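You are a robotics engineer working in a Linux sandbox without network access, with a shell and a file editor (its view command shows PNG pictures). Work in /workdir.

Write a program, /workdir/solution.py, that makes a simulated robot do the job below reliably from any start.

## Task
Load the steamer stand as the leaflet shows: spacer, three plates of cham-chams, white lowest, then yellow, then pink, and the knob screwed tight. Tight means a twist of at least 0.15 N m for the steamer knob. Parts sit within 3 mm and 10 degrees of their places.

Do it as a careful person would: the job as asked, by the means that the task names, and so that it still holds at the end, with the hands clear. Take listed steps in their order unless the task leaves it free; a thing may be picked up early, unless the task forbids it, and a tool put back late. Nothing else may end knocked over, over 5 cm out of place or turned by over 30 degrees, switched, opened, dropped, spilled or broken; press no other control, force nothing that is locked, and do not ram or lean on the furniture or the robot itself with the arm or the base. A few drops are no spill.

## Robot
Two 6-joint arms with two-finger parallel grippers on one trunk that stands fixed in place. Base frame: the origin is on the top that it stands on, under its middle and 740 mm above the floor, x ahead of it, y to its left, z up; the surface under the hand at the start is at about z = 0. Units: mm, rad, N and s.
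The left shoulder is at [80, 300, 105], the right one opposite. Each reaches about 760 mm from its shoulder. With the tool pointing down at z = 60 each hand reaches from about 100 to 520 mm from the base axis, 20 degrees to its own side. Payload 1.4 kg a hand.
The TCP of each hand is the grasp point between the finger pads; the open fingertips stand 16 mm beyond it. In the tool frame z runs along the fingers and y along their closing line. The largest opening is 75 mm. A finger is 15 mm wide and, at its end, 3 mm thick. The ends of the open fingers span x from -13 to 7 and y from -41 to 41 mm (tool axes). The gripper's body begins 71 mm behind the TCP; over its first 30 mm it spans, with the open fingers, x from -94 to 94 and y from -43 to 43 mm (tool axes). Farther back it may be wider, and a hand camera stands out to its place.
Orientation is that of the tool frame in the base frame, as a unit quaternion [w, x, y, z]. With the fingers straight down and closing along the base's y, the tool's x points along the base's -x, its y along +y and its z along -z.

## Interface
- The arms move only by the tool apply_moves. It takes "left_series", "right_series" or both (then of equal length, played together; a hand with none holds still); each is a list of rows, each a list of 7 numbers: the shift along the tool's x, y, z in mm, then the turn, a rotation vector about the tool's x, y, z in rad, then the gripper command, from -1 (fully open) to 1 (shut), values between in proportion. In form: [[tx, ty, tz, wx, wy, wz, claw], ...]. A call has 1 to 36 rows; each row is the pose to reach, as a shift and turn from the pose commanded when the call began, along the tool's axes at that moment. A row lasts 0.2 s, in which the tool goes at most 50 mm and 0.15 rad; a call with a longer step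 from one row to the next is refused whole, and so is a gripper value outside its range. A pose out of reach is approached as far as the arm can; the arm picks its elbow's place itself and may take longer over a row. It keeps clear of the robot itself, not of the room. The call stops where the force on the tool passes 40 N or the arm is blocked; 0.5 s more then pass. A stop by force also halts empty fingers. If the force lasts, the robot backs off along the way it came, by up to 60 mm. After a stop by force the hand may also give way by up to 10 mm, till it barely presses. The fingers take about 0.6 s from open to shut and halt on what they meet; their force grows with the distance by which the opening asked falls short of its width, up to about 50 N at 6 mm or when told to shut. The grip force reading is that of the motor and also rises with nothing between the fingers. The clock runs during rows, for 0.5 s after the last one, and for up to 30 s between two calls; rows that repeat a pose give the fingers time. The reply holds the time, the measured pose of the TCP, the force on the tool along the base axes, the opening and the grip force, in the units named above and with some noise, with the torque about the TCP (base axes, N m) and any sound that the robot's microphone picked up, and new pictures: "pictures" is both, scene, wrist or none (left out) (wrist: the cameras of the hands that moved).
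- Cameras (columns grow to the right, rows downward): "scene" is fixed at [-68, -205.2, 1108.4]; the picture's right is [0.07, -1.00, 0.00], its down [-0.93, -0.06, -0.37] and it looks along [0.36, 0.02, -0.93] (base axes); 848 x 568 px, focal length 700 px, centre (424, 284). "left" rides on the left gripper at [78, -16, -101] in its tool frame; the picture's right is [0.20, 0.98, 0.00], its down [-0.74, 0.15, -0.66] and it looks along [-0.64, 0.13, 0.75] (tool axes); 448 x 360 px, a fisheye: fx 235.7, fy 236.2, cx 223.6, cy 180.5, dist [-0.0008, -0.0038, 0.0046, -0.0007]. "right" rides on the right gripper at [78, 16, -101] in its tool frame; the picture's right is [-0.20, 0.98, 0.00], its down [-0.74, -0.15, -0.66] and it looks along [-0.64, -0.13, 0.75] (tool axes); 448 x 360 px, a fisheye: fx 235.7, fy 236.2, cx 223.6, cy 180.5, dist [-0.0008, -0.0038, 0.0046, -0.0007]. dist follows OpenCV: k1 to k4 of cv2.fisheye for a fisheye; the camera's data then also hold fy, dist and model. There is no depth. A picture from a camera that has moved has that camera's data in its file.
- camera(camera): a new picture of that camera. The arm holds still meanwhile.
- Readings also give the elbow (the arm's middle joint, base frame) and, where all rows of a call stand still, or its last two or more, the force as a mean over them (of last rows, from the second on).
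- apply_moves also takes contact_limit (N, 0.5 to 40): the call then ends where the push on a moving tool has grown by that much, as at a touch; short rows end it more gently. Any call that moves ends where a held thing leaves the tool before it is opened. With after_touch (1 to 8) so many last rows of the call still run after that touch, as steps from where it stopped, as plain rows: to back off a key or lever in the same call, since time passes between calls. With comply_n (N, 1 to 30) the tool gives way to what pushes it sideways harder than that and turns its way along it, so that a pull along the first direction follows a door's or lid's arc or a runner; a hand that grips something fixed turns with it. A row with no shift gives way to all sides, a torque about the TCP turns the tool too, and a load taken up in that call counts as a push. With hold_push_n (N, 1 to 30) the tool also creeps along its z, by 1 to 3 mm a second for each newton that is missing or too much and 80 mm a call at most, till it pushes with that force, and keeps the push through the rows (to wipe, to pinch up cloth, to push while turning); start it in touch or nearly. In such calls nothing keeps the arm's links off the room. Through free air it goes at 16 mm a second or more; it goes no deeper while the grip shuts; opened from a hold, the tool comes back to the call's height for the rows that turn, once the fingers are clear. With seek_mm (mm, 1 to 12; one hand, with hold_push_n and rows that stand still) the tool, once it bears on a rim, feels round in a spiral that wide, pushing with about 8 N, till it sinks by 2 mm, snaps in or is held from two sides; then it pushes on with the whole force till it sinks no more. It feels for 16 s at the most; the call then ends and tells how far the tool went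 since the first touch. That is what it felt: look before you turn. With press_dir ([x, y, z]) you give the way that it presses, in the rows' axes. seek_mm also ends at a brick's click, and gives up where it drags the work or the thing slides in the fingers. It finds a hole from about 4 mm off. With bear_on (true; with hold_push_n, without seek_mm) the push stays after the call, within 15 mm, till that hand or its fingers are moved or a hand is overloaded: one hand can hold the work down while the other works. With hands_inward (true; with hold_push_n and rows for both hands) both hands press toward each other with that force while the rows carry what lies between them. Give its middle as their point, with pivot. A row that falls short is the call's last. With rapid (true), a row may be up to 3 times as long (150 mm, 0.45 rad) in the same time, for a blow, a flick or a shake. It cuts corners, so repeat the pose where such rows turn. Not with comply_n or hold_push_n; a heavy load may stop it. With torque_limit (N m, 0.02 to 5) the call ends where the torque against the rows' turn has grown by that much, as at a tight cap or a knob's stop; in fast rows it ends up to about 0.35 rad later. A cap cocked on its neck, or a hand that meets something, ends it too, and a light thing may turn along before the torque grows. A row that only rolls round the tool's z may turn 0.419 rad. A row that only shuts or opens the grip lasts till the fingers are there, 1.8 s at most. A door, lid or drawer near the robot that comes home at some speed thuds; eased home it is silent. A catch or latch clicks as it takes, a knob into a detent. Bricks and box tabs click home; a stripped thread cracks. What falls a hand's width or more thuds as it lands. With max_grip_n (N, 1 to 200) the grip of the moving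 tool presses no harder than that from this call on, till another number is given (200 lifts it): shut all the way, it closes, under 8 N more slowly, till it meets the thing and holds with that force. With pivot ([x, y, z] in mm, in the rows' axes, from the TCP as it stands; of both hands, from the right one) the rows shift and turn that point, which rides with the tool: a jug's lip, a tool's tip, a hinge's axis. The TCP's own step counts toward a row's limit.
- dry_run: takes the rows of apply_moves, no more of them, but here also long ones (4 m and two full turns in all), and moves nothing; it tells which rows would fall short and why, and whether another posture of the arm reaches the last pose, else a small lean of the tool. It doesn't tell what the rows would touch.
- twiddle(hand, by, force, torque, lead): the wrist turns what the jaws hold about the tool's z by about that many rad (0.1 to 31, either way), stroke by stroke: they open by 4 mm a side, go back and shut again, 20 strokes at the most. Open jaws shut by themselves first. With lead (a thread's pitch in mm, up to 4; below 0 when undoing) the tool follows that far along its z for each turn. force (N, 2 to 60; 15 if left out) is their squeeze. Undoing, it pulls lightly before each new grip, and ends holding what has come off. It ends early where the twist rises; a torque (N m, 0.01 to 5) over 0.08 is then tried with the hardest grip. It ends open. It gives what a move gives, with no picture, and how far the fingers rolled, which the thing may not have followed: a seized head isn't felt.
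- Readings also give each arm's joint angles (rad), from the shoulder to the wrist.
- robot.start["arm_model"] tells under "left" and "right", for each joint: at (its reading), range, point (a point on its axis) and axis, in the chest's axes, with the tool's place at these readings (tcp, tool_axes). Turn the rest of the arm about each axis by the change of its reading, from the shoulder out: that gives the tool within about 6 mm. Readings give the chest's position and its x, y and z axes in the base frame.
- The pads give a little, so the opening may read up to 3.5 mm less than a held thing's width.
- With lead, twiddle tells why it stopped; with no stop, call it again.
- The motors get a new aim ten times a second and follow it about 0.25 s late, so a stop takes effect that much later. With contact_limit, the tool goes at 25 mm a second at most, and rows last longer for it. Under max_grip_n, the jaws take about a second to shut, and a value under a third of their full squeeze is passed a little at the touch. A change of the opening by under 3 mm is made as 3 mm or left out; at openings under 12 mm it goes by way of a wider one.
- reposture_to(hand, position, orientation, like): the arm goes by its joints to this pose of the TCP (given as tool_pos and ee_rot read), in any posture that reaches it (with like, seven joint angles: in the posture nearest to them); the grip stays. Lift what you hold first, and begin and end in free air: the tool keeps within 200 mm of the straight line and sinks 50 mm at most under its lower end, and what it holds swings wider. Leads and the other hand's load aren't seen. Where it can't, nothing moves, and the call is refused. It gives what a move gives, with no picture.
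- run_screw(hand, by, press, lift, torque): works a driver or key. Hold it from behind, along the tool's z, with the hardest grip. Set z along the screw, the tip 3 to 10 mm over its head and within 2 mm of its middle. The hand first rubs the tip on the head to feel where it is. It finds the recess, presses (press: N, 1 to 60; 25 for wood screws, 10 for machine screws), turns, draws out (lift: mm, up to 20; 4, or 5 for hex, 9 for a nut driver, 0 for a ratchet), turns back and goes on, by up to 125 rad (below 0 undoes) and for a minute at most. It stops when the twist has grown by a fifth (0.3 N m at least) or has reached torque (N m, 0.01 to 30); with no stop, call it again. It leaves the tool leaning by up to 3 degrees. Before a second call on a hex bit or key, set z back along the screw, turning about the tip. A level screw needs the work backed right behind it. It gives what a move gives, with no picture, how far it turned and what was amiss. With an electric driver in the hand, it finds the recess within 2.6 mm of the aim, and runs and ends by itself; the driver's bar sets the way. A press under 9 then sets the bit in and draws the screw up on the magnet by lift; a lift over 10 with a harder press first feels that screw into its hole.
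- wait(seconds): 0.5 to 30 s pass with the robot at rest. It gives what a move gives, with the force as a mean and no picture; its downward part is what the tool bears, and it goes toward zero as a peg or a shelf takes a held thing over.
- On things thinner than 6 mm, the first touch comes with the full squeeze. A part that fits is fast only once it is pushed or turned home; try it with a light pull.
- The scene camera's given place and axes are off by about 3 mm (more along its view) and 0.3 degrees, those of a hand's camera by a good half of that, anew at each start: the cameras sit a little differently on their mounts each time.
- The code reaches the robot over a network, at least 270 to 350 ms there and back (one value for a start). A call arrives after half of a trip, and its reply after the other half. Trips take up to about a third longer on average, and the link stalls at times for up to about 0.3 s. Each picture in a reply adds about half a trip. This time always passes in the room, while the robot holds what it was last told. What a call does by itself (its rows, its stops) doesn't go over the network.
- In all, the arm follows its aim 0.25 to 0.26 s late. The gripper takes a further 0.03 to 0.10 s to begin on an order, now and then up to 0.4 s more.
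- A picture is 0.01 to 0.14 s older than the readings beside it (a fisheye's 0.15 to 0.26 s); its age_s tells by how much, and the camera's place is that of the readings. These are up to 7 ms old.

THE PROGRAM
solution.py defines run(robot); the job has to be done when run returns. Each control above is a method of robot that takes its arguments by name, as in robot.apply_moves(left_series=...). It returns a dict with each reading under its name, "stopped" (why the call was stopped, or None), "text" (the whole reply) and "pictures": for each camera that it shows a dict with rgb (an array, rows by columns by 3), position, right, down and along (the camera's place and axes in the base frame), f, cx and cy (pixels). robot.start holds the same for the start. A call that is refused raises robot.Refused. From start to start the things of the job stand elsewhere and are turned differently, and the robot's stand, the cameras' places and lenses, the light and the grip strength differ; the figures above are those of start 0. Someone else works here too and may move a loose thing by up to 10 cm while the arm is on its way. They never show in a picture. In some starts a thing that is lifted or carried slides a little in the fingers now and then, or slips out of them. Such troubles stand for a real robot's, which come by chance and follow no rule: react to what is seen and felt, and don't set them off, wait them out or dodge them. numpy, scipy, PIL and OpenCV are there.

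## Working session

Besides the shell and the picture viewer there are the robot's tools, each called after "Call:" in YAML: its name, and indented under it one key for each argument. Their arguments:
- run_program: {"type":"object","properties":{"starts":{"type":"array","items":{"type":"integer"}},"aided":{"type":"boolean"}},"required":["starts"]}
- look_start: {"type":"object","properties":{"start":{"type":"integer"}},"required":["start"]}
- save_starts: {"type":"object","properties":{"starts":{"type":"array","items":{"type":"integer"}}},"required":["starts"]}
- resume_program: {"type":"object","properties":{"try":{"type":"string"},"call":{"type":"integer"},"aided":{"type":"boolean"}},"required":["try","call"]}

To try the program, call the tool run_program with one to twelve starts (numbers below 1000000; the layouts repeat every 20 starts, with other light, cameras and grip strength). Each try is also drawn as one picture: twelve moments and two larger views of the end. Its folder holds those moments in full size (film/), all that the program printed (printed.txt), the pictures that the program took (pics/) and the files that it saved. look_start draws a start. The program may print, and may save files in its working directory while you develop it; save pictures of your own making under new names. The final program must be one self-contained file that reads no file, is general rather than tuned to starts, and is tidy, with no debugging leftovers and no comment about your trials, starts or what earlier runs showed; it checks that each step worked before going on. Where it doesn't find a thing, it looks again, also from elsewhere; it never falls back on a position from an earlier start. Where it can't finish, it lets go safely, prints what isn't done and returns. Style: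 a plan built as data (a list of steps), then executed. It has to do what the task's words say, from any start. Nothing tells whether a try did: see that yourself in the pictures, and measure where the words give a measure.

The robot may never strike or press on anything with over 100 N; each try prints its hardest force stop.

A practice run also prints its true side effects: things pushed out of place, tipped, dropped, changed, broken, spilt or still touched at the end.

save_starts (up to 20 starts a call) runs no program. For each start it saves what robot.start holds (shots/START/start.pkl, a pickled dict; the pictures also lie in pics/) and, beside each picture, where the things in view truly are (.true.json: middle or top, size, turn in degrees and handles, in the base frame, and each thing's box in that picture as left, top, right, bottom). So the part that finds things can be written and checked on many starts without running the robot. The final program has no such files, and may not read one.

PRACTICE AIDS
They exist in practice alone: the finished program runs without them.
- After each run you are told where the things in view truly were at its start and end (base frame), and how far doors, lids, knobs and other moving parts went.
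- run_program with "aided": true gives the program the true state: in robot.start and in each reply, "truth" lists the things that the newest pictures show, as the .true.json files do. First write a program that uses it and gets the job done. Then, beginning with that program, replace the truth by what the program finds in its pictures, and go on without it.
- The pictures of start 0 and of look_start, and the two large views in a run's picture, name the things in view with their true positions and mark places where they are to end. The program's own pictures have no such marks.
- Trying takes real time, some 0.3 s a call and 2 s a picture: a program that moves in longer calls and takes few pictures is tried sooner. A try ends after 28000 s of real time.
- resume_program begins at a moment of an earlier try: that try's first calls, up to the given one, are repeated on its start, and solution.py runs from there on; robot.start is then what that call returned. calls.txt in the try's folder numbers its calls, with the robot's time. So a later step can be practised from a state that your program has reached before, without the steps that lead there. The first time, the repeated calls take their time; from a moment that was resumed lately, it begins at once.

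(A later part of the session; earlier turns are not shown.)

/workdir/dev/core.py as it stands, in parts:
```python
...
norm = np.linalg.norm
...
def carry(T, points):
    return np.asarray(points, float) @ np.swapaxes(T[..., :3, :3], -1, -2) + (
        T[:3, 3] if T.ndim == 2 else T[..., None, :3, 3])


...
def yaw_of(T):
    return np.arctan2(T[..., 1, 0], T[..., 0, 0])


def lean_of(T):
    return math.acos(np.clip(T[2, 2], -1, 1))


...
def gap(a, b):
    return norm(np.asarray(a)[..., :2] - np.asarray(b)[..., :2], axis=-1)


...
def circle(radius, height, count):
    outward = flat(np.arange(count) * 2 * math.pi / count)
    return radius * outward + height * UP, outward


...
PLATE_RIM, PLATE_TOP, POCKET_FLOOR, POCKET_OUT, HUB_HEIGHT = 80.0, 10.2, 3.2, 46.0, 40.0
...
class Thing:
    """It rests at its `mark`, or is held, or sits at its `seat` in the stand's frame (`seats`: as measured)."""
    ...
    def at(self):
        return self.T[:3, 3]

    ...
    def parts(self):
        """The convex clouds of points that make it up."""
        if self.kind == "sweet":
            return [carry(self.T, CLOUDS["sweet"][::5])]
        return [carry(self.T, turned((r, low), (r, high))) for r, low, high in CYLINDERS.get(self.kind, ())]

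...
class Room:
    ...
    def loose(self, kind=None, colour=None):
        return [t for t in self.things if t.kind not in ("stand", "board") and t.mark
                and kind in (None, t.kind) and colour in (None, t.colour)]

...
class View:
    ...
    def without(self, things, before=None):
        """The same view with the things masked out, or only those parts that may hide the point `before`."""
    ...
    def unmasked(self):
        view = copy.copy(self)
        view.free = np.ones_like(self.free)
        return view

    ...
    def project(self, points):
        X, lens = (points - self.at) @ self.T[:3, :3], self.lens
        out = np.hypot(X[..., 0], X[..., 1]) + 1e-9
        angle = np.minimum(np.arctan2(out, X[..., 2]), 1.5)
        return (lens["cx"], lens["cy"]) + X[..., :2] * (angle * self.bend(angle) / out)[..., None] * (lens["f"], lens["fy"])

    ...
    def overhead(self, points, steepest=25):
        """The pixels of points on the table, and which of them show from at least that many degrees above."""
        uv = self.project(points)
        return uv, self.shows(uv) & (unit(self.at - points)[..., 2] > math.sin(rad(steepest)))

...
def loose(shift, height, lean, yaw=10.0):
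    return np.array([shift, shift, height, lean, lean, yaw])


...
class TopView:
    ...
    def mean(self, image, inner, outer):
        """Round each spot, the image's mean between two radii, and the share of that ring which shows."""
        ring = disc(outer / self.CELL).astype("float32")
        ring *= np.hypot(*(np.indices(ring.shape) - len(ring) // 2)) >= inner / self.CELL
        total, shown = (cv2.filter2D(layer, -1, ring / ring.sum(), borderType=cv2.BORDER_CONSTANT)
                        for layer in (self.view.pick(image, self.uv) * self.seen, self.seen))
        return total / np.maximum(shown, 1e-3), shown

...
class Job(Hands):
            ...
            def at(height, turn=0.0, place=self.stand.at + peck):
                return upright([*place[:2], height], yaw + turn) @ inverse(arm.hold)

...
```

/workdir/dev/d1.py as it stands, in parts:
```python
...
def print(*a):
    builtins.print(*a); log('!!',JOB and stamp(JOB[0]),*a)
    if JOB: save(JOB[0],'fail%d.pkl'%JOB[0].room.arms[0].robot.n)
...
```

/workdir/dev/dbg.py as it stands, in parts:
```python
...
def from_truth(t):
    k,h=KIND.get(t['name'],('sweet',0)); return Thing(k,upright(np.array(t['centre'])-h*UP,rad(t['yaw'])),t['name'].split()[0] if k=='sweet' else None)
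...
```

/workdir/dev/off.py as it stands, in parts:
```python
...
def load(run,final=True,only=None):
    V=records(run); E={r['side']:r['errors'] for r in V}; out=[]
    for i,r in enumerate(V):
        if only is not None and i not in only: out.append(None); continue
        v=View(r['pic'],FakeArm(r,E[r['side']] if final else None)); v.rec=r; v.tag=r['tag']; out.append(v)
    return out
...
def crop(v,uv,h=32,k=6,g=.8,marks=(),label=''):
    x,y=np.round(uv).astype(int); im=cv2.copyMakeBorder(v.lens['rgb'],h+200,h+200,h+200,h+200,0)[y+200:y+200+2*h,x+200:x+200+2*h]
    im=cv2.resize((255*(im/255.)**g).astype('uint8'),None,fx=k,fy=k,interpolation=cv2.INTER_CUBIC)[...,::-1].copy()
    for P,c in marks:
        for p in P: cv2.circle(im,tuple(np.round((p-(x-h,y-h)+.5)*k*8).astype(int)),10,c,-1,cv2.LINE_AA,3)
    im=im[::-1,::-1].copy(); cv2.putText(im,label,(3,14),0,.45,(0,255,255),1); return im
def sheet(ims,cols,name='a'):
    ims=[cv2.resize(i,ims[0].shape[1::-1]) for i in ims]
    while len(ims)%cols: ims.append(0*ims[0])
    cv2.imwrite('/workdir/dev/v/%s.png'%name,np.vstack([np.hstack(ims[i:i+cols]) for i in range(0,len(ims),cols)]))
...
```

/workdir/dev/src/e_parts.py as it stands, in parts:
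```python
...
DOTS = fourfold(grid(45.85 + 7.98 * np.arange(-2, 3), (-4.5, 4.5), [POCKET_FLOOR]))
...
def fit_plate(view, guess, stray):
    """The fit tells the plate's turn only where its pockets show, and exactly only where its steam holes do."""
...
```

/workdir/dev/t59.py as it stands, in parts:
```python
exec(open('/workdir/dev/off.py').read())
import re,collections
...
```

Call:
run_program:
  starts: [20,21,22,36,39,32]
  aided: true

```text
start 20: the program ran to its end; ended at 697 s after 207 calls; force stops 0; side effects: none; picture: runs/032_start20/film.png
truly, at the start (base frame, mm): steamer stand middle [359.0, -126.0, 84.0], turned 109.0 degrees; spacer sleeve middle [114.0, -124.0, 12.0], turned -128.0 degrees; steamer plate middle [178.0, 81.0, 20.0], turned -114.0 degrees; white cham-cham middle [430.0, -227.0, 10.0], turned -18.0 degrees; white cham-cham middle [471.0, -519.0, 12.0], turned -85.0 degrees; white cham-cham middle [387.0, -356.0, 22.0], turned -42.0 degrees; white cham-cham middle [265.0, -413.0, 22.0], turned 170.0 degrees; steamer plate middle [247.0, 295.0, 20.0], turned -93.0 degrees; yellow cham-cham middle [258.0, -559.0, 10.0], turned 130.0 degrees; yellow cham-cham middle [225.0, -256.0, 12.0], turned 163.0 degrees; yellow cham-cham middle [208.0, -396.0, 10.0], turned -74.0 degrees; yellow cham-cham middle [199.0, -187.0, 10.0], turned 54.0 degrees; steamer plate middle [552.0, 55.0, 20.0], turned -84.0 degrees; pink cham-cham middle [151.0, -296.0, 10.0], turned -28.0 degrees; pink cham-cham middle [287.0, -279.0, 22.0], turned -88.0 degrees; pink cham-cham middle [367.0, -512.0, 16.0], turned -68.0 degrees
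truly, at the end (base frame, mm): steamer stand middle [359.0, -126.0, 84.0], turned 109.0 degrees; spacer sleeve middle [114.0, -124.0, 12.0], turned -128.0 degrees; steamer plate middle [178.0, 81.0, 20.0], turned -114.0 degrees; white cham-cham middle [430.0, -227.0, 10.0], turned -18.0 degrees; white cham-cham middle [471.0, -519.0, 12.0], turned -85.0 degrees; white cham-cham middle [387.0, -356.0, 22.0], turned -42.0 degrees; white cham-cham middle [265.0, -413.0, 22.0], turned 170.0 degrees; steamer plate middle [247.0, 295.0, 20.0], turned -93.0 degrees; yellow cham-cham middle [258.0, -559.0, 10.0], turned 130.0 degrees; yellow cham-cham middle [225.0, -256.0, 12.0], turned 163.0 degrees; yellow cham-cham middle [208.0, -396.0, 10.0], turned -74.0 degrees; yellow cham-cham middle [199.0, -187.0, 10.0], turned 54.0 degrees; steamer plate middle [552.0, 55.0, 20.0], turned -84.0 degrees; pink cham-cham middle [367.0, -512.0, 16.0], turned -68.0 degrees; pink cham-cham middle [508.0, -376.0, 10.0], turned -75.0 degrees; steamer knob middle [386.0, 9.0, 16.0], turned 5.0 degrees
STUCK cannot find the pink cham-cham

start 21: the program ran to its end; ended at 1054 s after 327 calls; force stops 0; side effects: none; picture: runs/032_start21/film.png
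truly, at the start (base frame, mm): steamer stand middle [356.0, 259.0, 84.0], turned -91.0 degrees; spacer sleeve middle [145.0, 312.0, 12.0], turned 127.0 degrees; steamer plate middle [208.0, 446.0, 20.0], turned -67.0 degrees; white cham-cham middle [238.0, 241.0, 10.0], turned -85.0 degrees; white cham-cham middle [382.0, 163.0, 10.0], turned -168.0 degrees; white cham-cham middle [181.0, 198.0, 10.0], turned -115.0 degrees; white cham-cham middle [497.0, 52.0, 15.0], turned 155.0 degrees; steamer plate middle [318.0, 695.0, 20.0], turned 71.0 degrees; yellow cham-cham middle [166.0, 104.0, 10.0], turned -2.0 degrees; yellow cham-cham middle [506.0, -40.0, 10.0], turned 137.0 degrees; yellow cham-cham middle [208.0, -120.0, 10.0], turned -88.0 degrees; yellow cham-cham middle [259.0, 23.0, 22.0], turned 12.0 degrees; steamer plate middle [553.0, 455.0, 20.0], turned -41.0 degrees; pink cham-cham middle [188.0, 45.0, 10.0], turned 149.0 degrees; pink cham-cham middle [410.0, -55.0, 22.0], turned -48.0 degrees; pink cham-cham middle [414.0, 22.0, 22.0], turned -89.0 degrees
truly, at the end (base frame, mm): steamer stand middle [356.0, 259.0, 84.0], turned -91.0 degrees; spacer sleeve middle [145.0, 312.0, 12.0], turned 127.0 degrees; steamer plate middle [208.0, 446.0, 20.0], turned -67.0 degrees; white cham-cham middle [238.0, 241.0, 10.0], turned -85.0 degrees; white cham-cham middle [382.0, 163.0, 10.0], turned -168.0 degrees; white cham-cham middle [181.0, 198.0, 10.0], turned -115.0 degrees; white cham-cham middle [497.0, 52.0, 15.0], turned 155.0 degrees; steamer plate middle [318.0, 695.0, 20.0], turned 71.0 degrees; yellow cham-cham middle [166.0, 104.0, 10.0], turned -2.0 degrees; yellow cham-cham middle [506.0, -40.0, 10.0], turned 137.0 degrees; yellow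 cham-cham middle [208.0, -120.0, 10.0], turned -88.0 degrees; yellow cham-cham middle [259.0, 23.0, 22.0], turned 12.0 degrees; steamer plate middle [553.0, 455.0, 20.0], turned -41.0 degrees; pink cham-cham middle [188.0, 45.0, 10.0], turned 149.0 degrees; pink cham-cham middle [410.0, -55.0, 22.0], turned -48.0 degrees; pink cham-cham middle [414.0, 22.0, 22.0], turned -89.0 degrees
put the spacer on the stand: no way to take hold of the spacer
put the spacer on the stand: no way to take hold of the spacer
put the spacer on the stand: no way to take hold of the spacer
put the spacer on the stand: no way to take hold of the spacer
put the spacer on the stand: no way to take hold of the spacer
put the spacer on the stand: no way to take hold of the spacer
put the spacer on the stand: no way to take hold of the spacer
put the spacer on the stand: no way to take hold of the spacer
put the spacer on the stand: no way to take hold of the spacer
put the spacer on the stand: no way to take hold of the spacer
put the spacer on the stand: no way to take hold of the spacer
put the spacer on the stand: no way to take hold of the spacer
put the spacer on the stand: no way to take hold of the spacer
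put the spacer on the stand: no way to take hold of the spacer
put the spacer on the stand: no way to take hold of the spacer
STUCK too many setbacks

start 22: the program ran to its end; ended at 1595 s after 550 calls; force stops 0; side effects: none; picture: runs/032_start22/film.png
truly, at the start (base frame, mm): steamer stand middle [343.0, 70.0, 84.0], turned -91.0 degrees; spacer sleeve middle [238.0, 18.0, 12.0], turned 56.0 degrees; steamer plate middle [338.0, 289.0, 20.0], turned -13.0 degrees; white cham-cham middle [498.0, -177.0, 10.0], turned 104.0 degrees; white cham-cham middle [145.0, -31.0, 10.0], turned 27.0 degrees; white cham-cham middle [206.0, -100.0, 10.0], turned 76.0 degrees; white cham-cham middle [294.0, -27.0, 10.0], turned -176.0 degrees; steamer plate middle [418.0, 510.0, 20.0], turned -156.0 degrees; yellow cham-cham middle [506.0, -270.0, 10.0], turned -170.0 degrees; yellow cham-cham middle [289.0, -231.0, 22.0], turned 16.0 degrees; yellow cham-cham middle [169.0, 144.0, 10.0], turned 18.0 degrees; yellow cham-cham middle [346.0, -82.0, 22.0], turned 49.0 degrees; steamer plate middle [577.0, 246.0, 20.0], turned -81.0 degrees; pink cham-cham middle [442.0, -210.0, 22.0], turned -106.0 degrees; pink cham-cham middle [211.0, -296.0, 10.0], turned 17.0 degrees; pink cham-cham middle [380.0, -205.0, 22.0], turned -151.0 degrees
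truly, at the end (base frame, mm): steamer stand middle [343.0, 71.0, 84.0], turned -92.0 degrees; steamer plate middle [344.0, 71.0, 55.0], turned -8.0 degrees; white cham-cham middle [390.0, 65.0, 48.0], turned 171.0 degrees; white cham-cham middle [351.0, 117.0, 48.0], turned 82.0 degrees; white cham-cham middle [297.0, 77.0, 48.0], turned 172.0 degrees; white cham-cham middle [336.0, 25.0, 49.0], turned -99.0 degrees; steamer plate middle [418.0, 510.0, 20.0], turned -156.0 degrees; yellow cham-cham middle [506.0, -270.0, 10.0], turned -170.0 degrees; yellow cham-cham middle [289.0, -231.0, 22.0], turned 16.0 degrees; yellow cham-cham middle [169.0, 144.0, 10.0], turned 18.0 degrees; yellow cham-cham middle [346.0, -82.0, 22.0], turned 49.0 degrees; steamer plate middle [577.0, 246.0, 20.0], turned -81.0 degrees; pink cham-cham middle [442.0, -210.0, 22.0], turned -106.0 degrees; pink cham-cham middle [211.0, -296.0, 10.0], turned 17.0 degrees; pink cham-cham middle [380.0, -205.0, 22.0], turned -151.0 degrees; pink cham-cham middle [463.0, -41.0, 10.0], turned -149.0 degrees
lay the white cham-chams in it: the white cham-cham is not where it was
lay the white cham-chams in it: no way to take hold of the white cham-cham
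lay the white cham-chams in it: no way to take hold of the white cham-cham
STUCK cannot find the white cham-cham

start 36: the program ran to its end; ended at 331 s after 143 calls; force stops 0; side effects: none; picture: runs/032_start36/film.png
truly, at the start (base frame, mm): steamer stand middle [383.0, 380.0, 84.0], turned -90.0 degrees; spacer sleeve middle [130.0, 242.0, 12.0], turned 97.0 degrees; steamer plate middle [129.0, 471.0, 20.0], turned 106.0 degrees; white cham-cham middle [173.0, 328.0, 10.0], turned -34.0 degrees; white cham-cham middle [233.0, -27.0, 10.0], turned -86.0 degrees; white cham-cham middle [184.0, 73.0, 10.0], turned 150.0 degrees; white cham-cham middle [500.0, 149.0, 12.0], turned 50.0 degrees; steamer plate middle [359.0, 824.0, 20.0], turned -163.0 degrees; yellow cham-cham middle [508.0, 221.0, 10.0], turned 61.0 degrees; yellow cham-cham middle [512.0, 317.0, 10.0], turned 72.0 degrees; yellow cham-cham middle [419.0, 110.0, 22.0], turned 112.0 degrees; yellow cham-cham middle [435.0, 275.0, 10.0], turned 114.0 degrees; steamer plate middle [541.0, 584.0, 20.0], turned -133.0 degrees; pink cham-cham middle [362.0, 164.0, 22.0], turned 91.0 degrees; pink cham-cham middle [188.0, 159.0, 10.0], turned 42.0 degrees; pink cham-cham middle [383.0, 273.0, 10.0], turned -90.0 degrees
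truly, at the end (base frame, mm): steamer stand middle [383.0, 380.0, 84.0], turned -90.0 degrees; spacer sleeve middle [130.0, 242.0, 12.0], turned 97.0 degrees; steamer plate middle [129.0, 471.0, 20.0], turned 106.0 degrees; white cham-cham middle [173.0, 328.0, 10.0], turned -34.0 degrees; white cham-cham middle [233.0, -27.0, 10.0], turned -86.0 degrees; white cham-cham middle [500.0, 149.0, 12.0], turned 50.0 degrees; steamer plate middle [359.0, 824.0, 20.0], turned -163.0 degrees; yellow cham-cham middle [508.0, 221.0, 10.0], turned 61.0 degrees; yellow cham-cham middle [512.0, 317.0, 10.0], turned 72.0 degrees; yellow cham-cham middle [419.0, 110.0, 22.0], turned 112.0 degrees; yellow cham-cham middle [435.0, 275.0, 10.0], turned 114.0 degrees; steamer plate middle [541.0, 584.0, 20.0], turned -133.0 degrees; pink cham-cham middle [362.0, 164.0, 22.0], turned 91.0 degrees; pink cham-cham middle [188.0, 159.0, 10.0], turned 42.0 degrees; pink cham-cham middle [383.0, 273.0, 10.0], turned -90.0 degrees; pink cham-cham middle [406.0, -16.0, 10.0], turned 7.0 degrees
put the spacer on the stand: a pose is out of the right arm's reach
put the spacer on the stand: a pose is out of the right arm's reach
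put the spacer on the stand: the right hand was held up
put the spacer on the stand: a pose is out of the right arm's reach
put the spacer on the stand: a pose is out of the right arm's reach
put the spacer on the stand: the right hand was held up
put the spacer on the stand: a straight move is out of the right arm's reach
put the spacer on the stand: a straight move is out of the right arm's reach
put the spacer on the stand: a straight move is out of the right arm's reach
put the spacer on the stand: a straight move is out of the right arm's reach
put the spacer on the stand: a straight move is out of the right arm's reach
put the spacer on the stand: a straight move is out of the right arm's reach
put the spacer on the stand: a straight move is out of the right arm's reach
put the spacer on the stand: a straight move is out of the right arm's reach
put the spacer on the stand: a straight move is out of the right arm's reach
STUCK too many setbacks

start 39: the program ran to its end; ended at 573 s after 180 calls; force stops 0; side effects: none; picture: runs/032_start39/film.png
truly, at the start (base frame, mm): steamer stand middle [390.0, 380.0, 84.0], turned -85.0 degrees; spacer sleeve middle [156.0, 203.0, 12.0], turned 165.0 degrees; steamer plate middle [133.0, 482.0, 20.0], turned -173.0 degrees; white cham-cham middle [496.0, 103.0, 11.0], turned -70.0 degrees; white cham-cham middle [197.0, 84.0, 10.0], turned -179.0 degrees; white cham-cham middle [368.0, -33.0, 10.0], turned -88.0 degrees; white cham-cham middle [199.0, 283.0, 10.0], turned -172.0 degrees; steamer plate middle [524.0, 828.0, 20.0], turned -72.0 degrees; yellow cham-cham middle [325.0, 36.0, 22.0], turned -51.0 degrees; yellow cham-cham middle [287.0, 237.0, 22.0], turned 64.0 degrees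; yellow cham-cham middle [142.0, 334.0, 10.0], turned -72.0 degrees; yellow cham-cham middle [500.0, 210.0, 12.0], turned -94.0 degrees; steamer plate middle [591.0, 503.0, 20.0], turned -65.0 degrees; pink cham-cham middle [426.0, 97.0, 22.0], turned 105.0 degrees; pink cham-cham middle [223.0, 181.0, 10.0], turned 75.0 degrees; pink cham-cham middle [264.0, 398.0, 10.0], turned 17.0 degrees
truly, at the end (base frame, mm): steamer stand middle [390.0, 380.0, 84.0], turned -85.0 degrees; spacer sleeve middle [156.0, 203.0, 12.0], turned 165.0 degrees; steamer plate middle [133.0, 482.0, 20.0], turned -173.0 degrees; white cham-cham middle [496.0, 103.0, 11.0], turned -70.0 degrees; white cham-cham middle [197.0, 84.0, 10.0], turned -179.0 degrees; white cham-cham middle [368.0, -33.0, 10.0], turned -88.0 degrees; white cham-cham middle [199.0, 283.0, 10.0], turned -172.0 degrees; steamer plate middle [524.0, 828.0, 20.0], turned -72.0 degrees; yellow cham-cham middle [325.0, 36.0, 22.0], turned -51.0 degrees; yellow cham-cham middle [287.0, 237.0, 22.0], turned 64.0 degrees; yellow cham-cham middle [142.0, 334.0, 10.0], turned -72.0 degrees; yellow cham-cham middle [500.0, 210.0, 12.0], turned -94.0 degrees; steamer plate middle [591.0, 503.0, 20.0], turned -65.0 degrees; pink cham-cham middle [426.0, 97.0, 22.0], turned 105.0 degrees; pink cham-cham middle [223.0, 181.0, 10.0], turned 75.0 degrees; pink cham-cham middle [264.0, 398.0, 10.0], turned 17.0 degrees
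STUCK cannot find the plate

start 32: the program ran to its end; ended at 1899 s after 788 calls; force stops 0; side effects: none; picture: runs/032_start32/film.png
truly, at the start (base frame, mm): steamer stand middle [358.0, 237.0, 84.0], turned -117.0 degrees; spacer sleeve middle [537.0, 298.0, 12.0], turned -63.0 degrees; steamer plate middle [163.0, 488.0, 20.0], turned -180.0 degrees; white cham-cham middle [363.0, 101.0, 22.0], turned 80.0 degrees; white cham-cham middle [294.0, -129.0, 10.0], turned -53.0 degrees; white cham-cham middle [299.0, 22.0, 22.0], turned 124.0 degrees; white cham-cham middle [210.0, -111.0, 10.0], turned -32.0 degrees; steamer plate middle [390.0, 704.0, 20.0], turned -1.0 degrees; yellow cham-cham middle [184.0, -16.0, 10.0], turned 150.0 degrees; yellow cham-cham middle [230.0, 82.0, 12.0], turned 71.0 degrees; yellow cham-cham middle [206.0, 147.0, 10.0], turned 28.0 degrees; yellow cham-cham middle [445.0, 92.0, 22.0], turned -19.0 degrees; steamer plate middle [444.0, 445.0, 20.0], turned 94.0 degrees; pink cham-cham middle [159.0, 229.0, 10.0], turned -34.0 degrees; pink cham-cham middle [405.0, -132.0, 10.0], turned 30.0 degrees; pink cham-cham middle [508.0, 83.0, 10.0], turned -58.0 degrees
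truly, at the end (base frame, mm): steamer stand middle [358.0, 237.0, 84.0], turned -117.0 degrees; steamer plate middle [358.0, 237.0, 95.0], turned 151.0 degrees; white cham-cham middle [337.0, 195.0, 50.0], turned -117.0 degrees; white cham-cham middle [379.0, 278.0, 47.0], turned -119.0 degrees; steamer plate middle [358.0, 237.0, 55.0], turned -27.0 degrees; yellow cham-cham middle [184.0, -16.0, 10.0], turned 150.0 degrees; yellow cham-cham middle [230.0, 82.0, 12.0], turned 71.0 degrees; yellow cham-cham middle [225.0, 141.0, 10.0], turned 27.0 degrees; yellow cham-cham middle [396.0, 214.0, 88.0], turned -28.0 degrees; steamer plate middle [462.0, 393.0, 20.0], turned 82.0 degrees; pink cham-cham middle [159.0, 229.0, 10.0], turned -34.0 degrees; pink cham-cham middle [405.0, -132.0, 10.0], turned 30.0 degrees; pink cham-cham middle [508.0, 83.0, 10.0], turned -58.0 degrees; pink cham-cham middle [501.0, -81.0, 12.0], turned -35.0 degrees; steamer knob middle [90.0, 129.0, 16.0], turned -60.0 degrees; tin cover middle [403.0, -275.0, 18.0], turned -90.0 degrees
put plate 1 on the stand: the left arm was held up on its way
lay the yellow cham-chams in it: the left hand was held up
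lay the yellow cham-chams in it: the left arm was held up on its way
lay the yellow cham-chams in it: the yellow cham-cham is not where it was
STUCK cannot find the yellow cham-cham
```

```bash
cd /workdir; cat runs/032_start32/log.txt | grep -v "^   down\|^   height" | cut -c1-200 | head -120
```

```text
== 0 [0 v0 t0] find the parts
== 1 [70 v29 t217] put the spacer on the stand
[70 v29 t217] take left spacer at [537. 297.  -0.]  h6 t40 b0 -> [358. 235. 150.] h-8 t40 b0 w18 cost 3.3
   opening 17.8 26.9
[82 v32 t258] stack [357.9 235.4  -0.4] y2 TRUE [358. 237.   0.] y-117 t0
   v32 in hand [ 0.4  0.1 -0.1  1.1  0.3  1.5] 17.8 est [357. 236. 188.] TRUE [359. 237. 188.] y-85 t0
[105 v35 t309] stack [358.  235.3  -0.1] y-31 TRUE [358. 237.   0.] y-117 t0
== 2 [105 v35 t309] clear the space round the stand
== 3 [105 v35 t309] put plate 1 on the stand
[110 v37 t326] stack [358.7 235.3  -0.1] y-31 TRUE [358. 237.   0.] y-117 t0
[110 v37 t326] take left plate at [443. 443.   0.]  h-16 t45 b0 -> [358. 235. 150.] h-19 t45 b0 w18 cost 1.4
   opening 17.8 54.3
   [120] stopped in row 7 (left hand): the held thing left the tool; the commanded pose is now the measured one
!! [121 v38 t349] put plate 1 on the stand: the left arm was held up on its way
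[131 v41 t374] stack [358.4 235.4  -0.2] y-31 TRUE [358. 237.   0.] y-117 t0
[131 v41 t374] take left plate at [388. 701.  -0.]  h-52 t45 b0 -> [359. 236. 150.] h-19 t45 b0 w18 cost 1.4
   opening 17.8 54.0
   v42 in hand [-0.4  0.   0.4  0.3 -0.1 -0.2] 17.8 est [358. 235. 186.] TRUE [359. 237. 186.] y-31 t1
[160 v45 t437] stack [358.3 235.3   0. ] y-30 TRUE [358. 237.  35.] y-30 t1
== 4 [160 v45 t437] lay the white cham-chams in it
[160 v45 t437] take left white cham-cham at [ 213. -112.   10.] [  0. -24. -19. -35.] h39 t16 b8 -> [398. 212.  48.] h-15 t16 b8 w24 cost 0.6
   opening 24.5 3.7
   v46 in hand [-0.5  0.4  0.3 -1.1 -3.4 -2.1] 24.3 est [396. 207.  97.] TRUE [395. 207.  97.] y-30 t2
[184 v51 t494] take left white cham-cham at [ 297. -130.   10.] [  0. -18. -39. -78.] h9 t16 b8 -> [336. 195.  48.] h-99 t16 b8 w24 cost 0.6
   opening 24.0 6.7
   v52 in hand [ 0.2  0.1  0.3  1.5 -1.4 -0.7] 24.0 est [331. 199.  94.] TRUE [331. 200.  93.] y-120 t1
[210 v57 t552] take left white cham-cham at [301.  21.  22.] [  0. -24. -27. -30.] h-6 t16 b8 -> [381. 276.  48.] h65 t16 b8 w24 cost 1.1
   opening 24.2 7.3
   v58 in hand [ 0.3  0.3 -0.3  4.7 -1.4 -3.4] 24.2 est [385. 273.  93.] TRUE [385. 274.  93.] y-120 t1
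[229 v61 t602] take left white cham-cham at [365. 101.  22.] [   0.  -22. -135. -102.] h-65 t-0 b0 -> [364.  78.  22.] h66 t-0 b0 w24 cost 4.3 RELAY
   opening 23.7 8.7
   v62 in hand [-0.5  0.2 -0.1  1.9 -3.9 -0.4] 23.7 est [365.  80.  69.] TRUE [364.  80.  69.] y-150 t0
   v63 put [363.5  77.6  22. ] [ 25.  -4. -12. -18.] TRUE [362.  78.  22.] y-152 t0
[246 v64 t637] take left white cham-cham at [364.  78.  22.] [  0. -29. -37. -43.] h65 t40 b0 -> [319. 258.  48.] h-21 t40 b0 w24 cost 1.2
   opening 23.5 6.6
   v65 in hand [ 0.8  0.2 -0.7  1.7  0.6 -5.2] 23.5 est [317. 259.  96.] TRUE [318. 260.  96.] y151 t0
   pocket 2 [-0.4  0.9 -0.2] y-3 t1
   pocket 3 [1.  0.6 0.8] y0 t1
   pocket 1 [ 0.1  0.1 -1.2] y-2 t1
   pocket 0 [-0.9  1.8 -0.2] y-3 t1
== 5 [265 v67 t672] put plate 2 on the stand
[269 v69 t683] stack [358.4 235.7   0.2] y-30 TRUE [358. 237.  35.] y-30 t1
[269 v69 t683] take left plate at [163. 485.   0.]  h-60 t35 b0 -> [359. 236. 150.] h-17 t35 b0 w18 cost 0.1
   opening 17.8 54.0
   v70 in hand [-0.2  0.1  0.   0.1 -0.1  0. ] 17.8 est [356. 235. 186.] TRUE [356. 237. 186.] y150 t1
[295 v73 t737] stack [355.1 233.5   0. ] y-30 TRUE [358. 237.  75.] y150 t1
== 6 [295 v73 t737] lay the yellow cham-chams in it
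[295 v73 t737] take left yellow cham-cham at [447.  92.  22.] [  0. -63. -69. -51.] h8 t16 b0 -> [395. 211.  88.] h-15 t16 b0 w24 cost 0.2
   opening 23.8 6.0
   v74 in hand [-0.1  0.3  1.3  2.9 -2.2  0.5] 23.8 est [396. 211. 133.] TRUE [395. 212. 134.] y-31 t0
[313 v77 t772] take left yellow cham-cham at [401. 215.  88.] [  0. -63. -69. -51.] h-18 t16 b0 -> [390.  78.  22.] h-56 t16 b0 w24 cost 15.9 RELAY
   opening 23.5 6.8
   v79 in hand [ 0.7  0.4  1.  -2.5 -1.5 -0.6] 23.5 est [389.  77.  68.] TRUE [388.  79.  69.] y-90 t1
   v80 put [389.4  79.1  22. ] [ 25.  -2.  -7. -20.] TRUE [388.  79.  22.] y-91 t0
[331 v81 t812] take left yellow cham-cham at [389.  79.  22.] [  0. -27. -32. -45.] h-57 t16 b0 -> [394. 209.  88.] h-14 t16 b0 w24 cost 0.2
   [338] stopped in row 6 (left hand): the held thing left the tool; the commanded pose is now the measured one
!! [339 v82 t827] lay the yellow cham-chams in it: the left hand was held up
[345 v83 t836] take left yellow cham-cham at [207. 146.  10.] [   0.  -49. -110.  -34.] h75 t16 b0 -> [399. 213.  88.] h-15 t16 b0 w24 cost 0.2
   opening 23.7 6.1
   [353] stopped in row 8 (left hand): the held thing left the tool; the commanded pose is now the measured one
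!! [354 v84 t858] lay the yellow cham-chams in it: the left arm was held up on its way
[362 v86 t876] take left yellow cham-cham at [388.  78.  22.] [  0. -29. -24. -29.] h-54 t16 b0 -> [399. 213.  88.] h-15 t16 b0 w24 cost 0.2
   opening 23.8 6.6
   v87 in hand [-0.3  0.3  0.5  4.8 -4.   0.4] 23.8 est [398. 214. 134.] TRUE [398. 214. 135.] y-30 t0
[380 v90 t912] take left yellow cham-cham at [399. 214.  88.] [  0. -35. -27. -49.] h-16 t16 b0 -> [390.  78.  22.] h-56 t16 b0 w24 cost 15.9 RELAY
   opening 23.7 6.4
   v92 in hand [ 1.3  0.5  1.3  3.5  0.  -1.3] 23.7 est [390.  81.  69.] TRUE [388.  82.  70.] y-91 t1
   v93 put [390.1  79.3  22. ] [ 25.  -5.  -4. -13.] TRUE [389.  79.  22.] y-91 t0
[401 v94 t955] take left yellow cham-cham at [390.  79.  22.] [  0. -30. -29. -38.] h-57 t16 b0 -> [393. 209.  88.] h-14 t16 b0 w24 cost 0.2
   opening 23.7 6.1
   v95 in hand [ 0.1  0.1  1.  -4.5 -3.4  2.5] 23.7 est [394. 209. 134.] TRUE [394. 209. 134.] y-30 t2
[420 v98 t990] take left yellow cham-cham at [394. 212.  88.] [  0. -38. -34. -53.] h-13 t16 b0 -> [390.  78.  22.] h-56 t16 b0 w24 cost 15.8 RELAY
   opening 23.7 6.6
   v100 in hand [-0.7  0.3  1.1  1.2 -0.4 -0.5] 23.7 est [389.  77.  70.] TRUE [388.  78.  71.] y-91 t2
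   v101 put [389.6  78.7  22. ] [ 25.  -5.  -3. -17.] TRUE [388.  79.  22.] y-91 t0
[440 v102 t1033] take left yellow cham-cham at [390.  79.  22.] [  0. -30. -28. -42.] h-57 t16 b0 -> [392. 209.  88.] h-13 t16 b0 w24 cost 0.2
   opening 23.8 6.7
   v103 in hand [-0.5  0.2  0.4  1.8 -1.9  0.9] 23.8 est [392. 210. 135.] TRUE [391. 210. 136.] y-28 t0
[460 v106 t1069] take left yellow cham-cham at [399. 214.  88.] [  0. -36. -30. -59.] h-14 t16 b0 -> [390.  78.  22.] h-56 t16 b0 w24 cost 15.8 RELAY
   opening 23.7 6.6
   v108 in hand [ 1.8  0.5  1.4 -2.1 -1.8  0.6] 23.7 est [390.  78.  68.] TRUE [388.  80.  70.] y-91 t0
   v109 put [389.7  79.8  22. ] [ 25.  -4.  -3. -20.] TRUE [388.  80.  22.] y-91 t0
[482 v110 t1114] take left yellow cham-cham at [390.  80.  22.] [  0. -29. -28. -45.] h-57 t16 b0 -> [393. 210.  88.] h-13 t16 b0 w24 cost 0.2
   opening 23.7 6.7
   v111 in hand [-0.9  0.2  1.1 -0.7 -3.   1. ] 23.7 est [392. 209. 134.] TRUE [391. 210. 134.] y-29 t1
[501 v114 t1150] take left yellow cham-cham at [393. 212.  88.] [  0. -35. -31. -65.] h-15 t16 b0 -> [390.  78.  22.] h-56 t16 b0 w24 cost 15.8 RELAY
   opening 24.5 6.2
   v116 in hand [-0.5  0.3  0.3  5.7 -1.8 -1.8] 24.5 est [389.  79.  69.] TRUE [388.  80.  70.] y-90 t13
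   v117 put [387.1  79.5  22. ] [ 25.  -4.  -5. -15.] TRUE [386.  80.  22.] y-90 t0
[520 v118 t1191] take left yellow cham-cham at [387.  79.  22.] [  0. -29. -30. -40.] h-56 t16 b0 -> [392. 210.  88.] h-13 t16 b0 w24 cost 0.2
   opening 23.8 5.7
   v119 in hand [-0.2  0.1  0.   4.8 -1.5 -0.9] 23.8 est [391. 210. 134.] TRUE [391. 211. 134.] y-29 t0
[543 v122 t1231] take left yellow cham-cham at [400. 215.  88.] [  0. -34. -34. -54.] h-16 t16 b0 -> [390.  78.  22.] h-56 t16 b0 w24 cost 15.9 RELAY
   opening 23.5 6.5
   v124 in hand [ 1.7  0.4  1.7 -6.  -0.4  0.7] 23.5 est [390.  79.  69.] TRUE [388.  80.  70.] y-90 t1
   v125 put [391.   78.2  22. ] [ 25.  -5.  -4. -17.] TRUE [389.  78.  22.] y-91 t0
[565 v126 t1275] take left yellow cham-cham at [391.  78.  22.] [  0. -30. -29. -42.] h-56 t16 b0 -> [394. 211.  88.] h-13 t16 b0 w24 cost 0.2
   opening 23.8 6.8
   v127 in hand [-0.8  0.2  0.9  4.2 -2.5 -0.3] 23.8 est [393. 211. 134.] TRUE [393. 212. 135.] y-29 t0
[587 v130 t1315] take left yellow cham-cham at [394. 213.  88.] [  0. -37. -33. -62.] h-13 t16 b0 -> [390.  78.  22.] h-56 t16 b0 w24 cost 15.8 RELAY
   opening 23.7 5.9
   v132 in hand [-0.7  0.2  0.9 -0.5 -1.1  0.6] 23.7 est [390.  78.  69.] TRUE [388.  78.  70.] y-91 t3
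   v133 put [388.4  78.   22. ] [ 25.  -5.  -4. -17.] TRUE [387.  79.  22.] y-91 t0
[607 v134 t1357] take left yellow cham-cham at [388.  78.  22.] [  0. -30. -29. -42.] h-56 t16 b0 -> [392. 210.  88.] h-12 t16 b0 w24 cost 0.2
   opening 23.8 6.3
   v135 in hand [ 0.3  0.3  0.7  2.5 -3.   0.8] 23.8 est [393. 210. 136.] TRUE [392. 211. 137.] y-28 t0
[625 v138 t1392] take left yellow cham-cham at [398. 214.  88.] [  0. -36. -33. -56.] h-16 t16 b0 -> [390.  78.  22.] h-56 t16 b0 w24 cost 15.8 RELAY
!! [633 v142 t1415] lay the yellow cham-chams in it: the yellow cham-cham is not where it was
!! [788 v212 t1898] STUCK cannot find the yellow cham-cham
```

```bash
cd /workdir/dev; cat > t62.py <<'E'
exec(open('/workdir/dev/off.py').read())
run,idx=sys.argv[1],[int(x) for x in sys.argv[2].split(',')]
V=load(run,only=idx); ims=[]
for i in idx:
    v=V[i]; r=v.rec; th=[]
    for k,c,T,seat in r['things']: t=Thing(k,T,c); t.seat=seat; th.append(t)
    if r['held']:
        for t in th:
            if t.kind==r['held'][0] and t.colour==r['held'][1] and t.at[2]>60 and t.seat is None: t.T=v.tool@r['held'][2]
    top=max([t for t in th if t.kind=='plate' and t.stacked],key=lambda t:t.at[2])
    clear=v.without([t for t in th if t is not top],top.parts()[0].mean(0))
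    fit=fit_plate(clear,top.T,loose(7.2,7.2,0.018+0.04))
    tr=[from_truth(t) for t in r['truth'] if 'plate' in t['name'] and norm(from_truth(t).at-top.at)<20]
    print(i,r['tag'],'guess',top.at.round(1),fit and (fit.at.round(1),np.degrees(yaw_of(fit.T)).round(1),'lean%.1f'%np.degrees(lean_of(fit.T)),fit.met,fit.plain,np.sqrt(fit.spread.diagonal()[:3]).round(2)),tr and tr[0].at)
    im=(255*(v.rgb/255)**.8).astype('uint8')[...,::-1].copy(); im[clear.free==0]//=2; K=1.5; im=cv2.resize(im,None,fx=K,fy=K,interpolation=cv2.INTER_CUBIC)
    for T,c in ((top.T,(255,0,0)),)+(((fit.T,(0,0,255)),) if fit else ()):
        for p in v.project(carry(T,np.vstack([circle(PLATE_RIM,PLATE_TOP,60)[0],DOTS]))): cv2.circle(im,tuple(np.round((p+.5)*K*8-4).astype(int)),8,c,-1,cv2.LINE_AA,3)
    cv2.putText(im,str(i),(3,14),0,.5,(0,255,255),1); ims.append(im[:400])
sheet(ims[:6],2)
E
python3 t62.py 032_start32 71,72,73,74,75,76,77,78,87,88,89,90,95,96,97
```

```text
71 g/sight_stack guess [358.4 235.7  75. ] (array([357.2, 235.7,  75.9]), np.float64(-29.1), 'lean1.6', {'rim': 105}, True, array([0.52, 0.21, 0.77])) [358. 237.  75.]
72 g/sight_stack guess [357.3 235.7  75. ] (array([351.2, 230. ,  74.3]), np.float64(-29.9), 'lean6.5', {'rim': 46}, np.False_, array([0.46, 0.4 , 0.82])) [358. 237.  75.]
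73 g/take guess [355.1 233.5  75. ] None [358. 237.  75.]
74 g/inspect guess [355.1 233.6  75. ] (array([358.2, 235.9,  75. ]), np.float64(-29.5), 'lean1.8', {'rim': 57, 'dots': 60}, True, array([0.11, 0.08, 0.19])) [358. 237.  75.]
75 g/fill guess [358.3 236.   75. ] (array([358.3, 235.8,  75. ]), np.float64(-29.5), 'lean1.8', {'rim': 60, 'dots': 42}, True, array([0.11, 0.09, 0.22])) [358. 237.  75.]
76 g/find_again guess [358.4 236.   75. ] (array([353.4, 231.8,  73.9]), np.float64(-27.1), 'lean8.2', {'rim': 56}, np.False_, array([0.43, 0.34, 0.83])) [358. 237.  75.]
77 g/take guess [353.5 232.   75. ] (array([358.2, 235.7,  75.1]), np.float64(-29.5), 'lean1.8', {'rim': 63, 'dots': 42}, True, array([0.11, 0.1 , 0.21])) [358. 237.  75.]
78 g/find_again guess [358.3 235.8  75. ] (array([354.3, 233. ,  75.1]), np.float64(-28.5), 'lean3.7', {'rim': 51}, np.False_, array([0.4 , 0.34, 0.8 ])) [358. 237.  75.]
87 g/inspect guess [358.3 235.9  75. ] (array([358.3, 236.5,  75.2]), np.float64(-29.3), 'lean1.9', {'rim': 56, 'dots': 49}, True, array([0.11, 0.09, 0.21])) [358. 237.  75.]
88 g/fill guess [358.4 236.3  75. ] (array([358.3, 235.8,  75.1]), np.float64(-29.1), 'lean1.8', {'rim': 66, 'dots': 42}, True, array([0.11, 0.09, 0.22])) [358. 237.  75.]
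89 g/find_again guess [358.4 236.1  75. ] (array([353. , 231.4,  74.8]), np.float64(-28.3), 'lean6.4', {'rim': 51}, np.False_, array([0.43, 0.35, 0.82])) [358. 237.  75.]
90 g/take guess [353.1 231.4  75. ] (array([358.4, 235.9,  75.3]), np.float64(-29.2), 'lean1.9', {'rim': 66, 'dots': 42}, True, array([0.11, 0.1 , 0.22])) [358. 237.  75.]
95 g/inspect guess [358.2 235.8  75.1] (array([358.3, 236.3,  75.1]), np.float64(-28.0), 'lean2.1', {'rim': 58, 'dots': 62}, True, array([0.1 , 0.08, 0.19])) [358. 237.  75.]
96 g/fill guess [358.4 236.3  75. ] (array([358.2, 235.8,  75. ]), np.float64(-28.0), 'lean2.0', {'rim': 65, 'dots': 44}, True, array([0.11, 0.08, 0.22])) [358. 237.  75.]
97 g/find_again guess [358.4 236.1  75. ] (array([351.6, 230.7,  74.7]), np.float64(-27.1), 'lean5.8', {'rim': 57}, np.False_, array([0.45, 0.35, 0.83])) [358. 237.  75.]
```

View /workdir/dev/v/a.png

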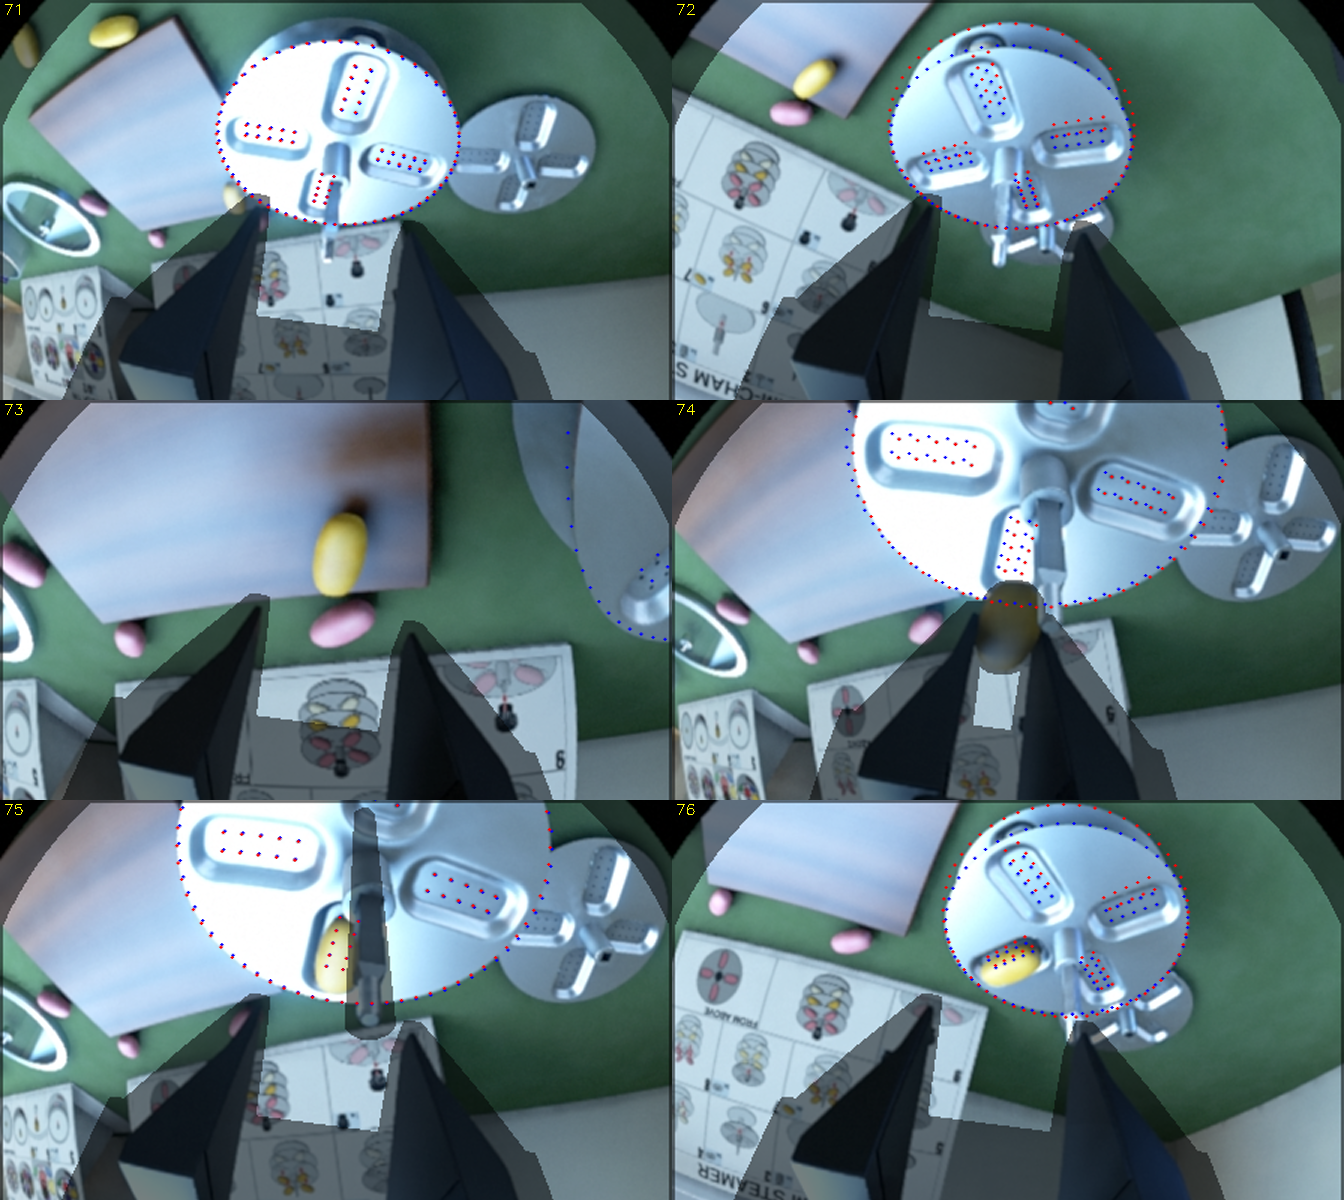

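```bash
cd /workdir; cat runs/032_start22/log.txt | grep -v "^   down\|^   height\|opening" | cut -c1-180 | sed -n '12,60p'; head -12 runs/032_start36/log.txt | cut -c1-220
```

```text
[115 v34 t301] stack [343.2  69.4   0.1] y-8 TRUE [343.  71.  35.] y-8 t1
== 4 [115 v34 t301] lay the white cham-chams in it
[117 v35 t307] take right white cham-cham at [ 207. -101.   10.] [  0. -35. -25. -26.] h23 t-16 b0 -> [298.  76.  48.] h114 t-16 b0 w24 cost 0.3
   v36 in hand [-0.4 -0.4  0.6 -2.  -5.4 -0.3] 23.8 est [296.  77.  95.] TRUE [297.  78.  95.] y172 t0
[132 v38 t339] take left white cham-cham at [145. -32.  10.] [  0. -29. -58. -17.] h104 t-16 b0 -> [350. 115.  48.] h114 t-16 b0 w24 cost 0.7
   v39 in hand [-0.1  0.1 -0.5 -2.3 -3.  -0.8] 23.8 est [351. 117.  97.] TRUE [351. 118.  97.] y82 t1
[151 v41 t384] take right white cham-cham at [294. -28.  10.] [  0. -41. -80. -67.] h-46 t40 b8 -> [337.  24.  48.] h33 t40 b8 w24 cost 2.1
   v42 in hand [-0.3 -0.3 -0.1  1.8  0.4 -2.5] 24.5 est [345.  23.  95.] TRUE [345.  24.  95.] y-99 t0
[172 v44 t428] take right white cham-cham askew at [ 497. -176.   12.] [0. 0. 0. 0.] h-3 t16 b0 -> [ 312. -156.   22.] h-60 t16 b0 w46 cost 6.6 RELAY
   v45 in hand [0. 0. 0. 0. 0. 0.] 45.5 est [ 311. -156.   69.] TRUE [ 312. -156.   67.] y61 t0
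   v46 put [ 312.6 -157.    22. ] [ -1.   0. -11.  -5.] TRUE [ 312. -156.   22.] y61 t0
[192 v49 t478] take left white cham-cham at [ 312. -156.   22.] [  0. -17. -17. -31.] h-58 t16 b8 -> [389.  63.  49.] h28 t16 b8 w24 cost 1.2
   v50 in hand [ 0.6  0.1  0.1 -0.5 -1.4 -0.7] 24.5 est [387.  55.  95.] TRUE [387.  55.  96.] y172 t0
!! [218 v55 t540] lay the white cham-chams in it: the white cham-cham is not where it was
!! [253 v70 t628] lay the white cham-chams in it: no way to take hold of the white cham-cham
!! [390 v131 t1069] lay the white cham-chams in it: no way to take hold of the white cham-cham
!! [550 v201 t1594] STUCK cannot find the white cham-cham
== 0 [0 v0 t0] find the parts
== 1 [66 v28 t197] put the spacer on the stand
[66 v28 t197] take right spacer at [130. 242.  -0.]  h57 t50 b0 -> [130. 182.   0.] h8 t50 b0 w18 cost 11.7 RELAY
   [68] right hand out of reach, approached as far as the arm can: row 2 (row 2: the arm would meet the robot's body; short by 4.0 mm and 0.017 rad)
!! [69 v28 t215] put the spacer on the stand: a pose is out of the right arm's reach
[74 v28 t221] take right spacer at [130. 242.  -0.]  h35 t50 b0 -> [208. 234.   0.] h23 t50 b0 w18 cost 10.2 RELAY
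   [76] right hand out of reach, approached as far as the arm can: row 17 (row 17: the arm would meet the robot's body; short by 3.0 mm and 0.0 rad)
!! [77 v28 t229] put the spacer on the stand: a pose is out of the right arm's reach
[82 v28 t235] take right spacer at [130. 242.  -0.]  h57 t40 b0 -> [182. 208.   0.] h44 t40 b0 w18 cost 10.7 RELAY
   [90] right hand out of reach, approached as far as the arm can: row 3 (row 3: the arm would meet the robot's body; short by 10.0 mm and 0.0 rad)
!! [91 v30 t254] put the spacer on the stand: the right hand was held up
[96 v30 t261] take right spacer at [130. 242.   0.]  h50 t50 b0 -> [208. 234.   0.] h-30 t50 b0 w18 cost 9.5 RELAY
```

```bash
cd /workdir/dev; cat > t63.py <<'E'
exec(open('/workdir/dev/off.py').read())
ALL=pickle.load(open('alltruth.pkl','rb')); ims=[]
for run,pts in (('032_start20',[(151,-296,10)]),('032_start39',[(133,482,9),(524,828,9),(591,503,9)])):
    V=load(run); print(run,len(V),[(k,c,T[:2,3].round().tolist()) for k,c,T,s in V[-1].rec['things'] if c in('pink',None)])
    for p in np.array(pts,float):
        if any(gap(T[:3,3],p)<10 for k,c,T,s in V[-1].rec['things']): continue
        S=[(norm(v.at-p),i) for i,v in enumerate(V) if v.unmasked().overhead(p[None],20)[1][0] and 0<v.project(p)[0]<448 and 0<v.project(p)[1]<300]
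        for d,i in sorted(S)[:6]: v=V[i]; im=crop(v,v.project(p),80,1.35,.8,label='%d %.0f %s'%(i,d,v.tag[2:])); ims.append(im)
sheet(ims,6)
E
python3 t63.py
```

```text
032_start20 90 [('stand', None, [359.0, -126.0]), ('plate', None, [551.0, 55.0]), ('plate', None, [178.0, 81.0]), ('plate', None, [247.0, 294.0]), ('sweet', 'pink', [508.0, -374.0]), ('sweet', 'pink', [151.0, -294.0]), ('knob', None, [386.0, 9.0]), ('sweet', 'pink', [287.0, -277.0]), ('spacer', None, [115.0, -124.0]), ('board', None, [364.0, -380.0])]
032_start39 80 [('stand', None, [388.0, 379.0]), ('plate', None, [133.0, 481.0]), ('plate', None, [590.0, 501.0])]
```

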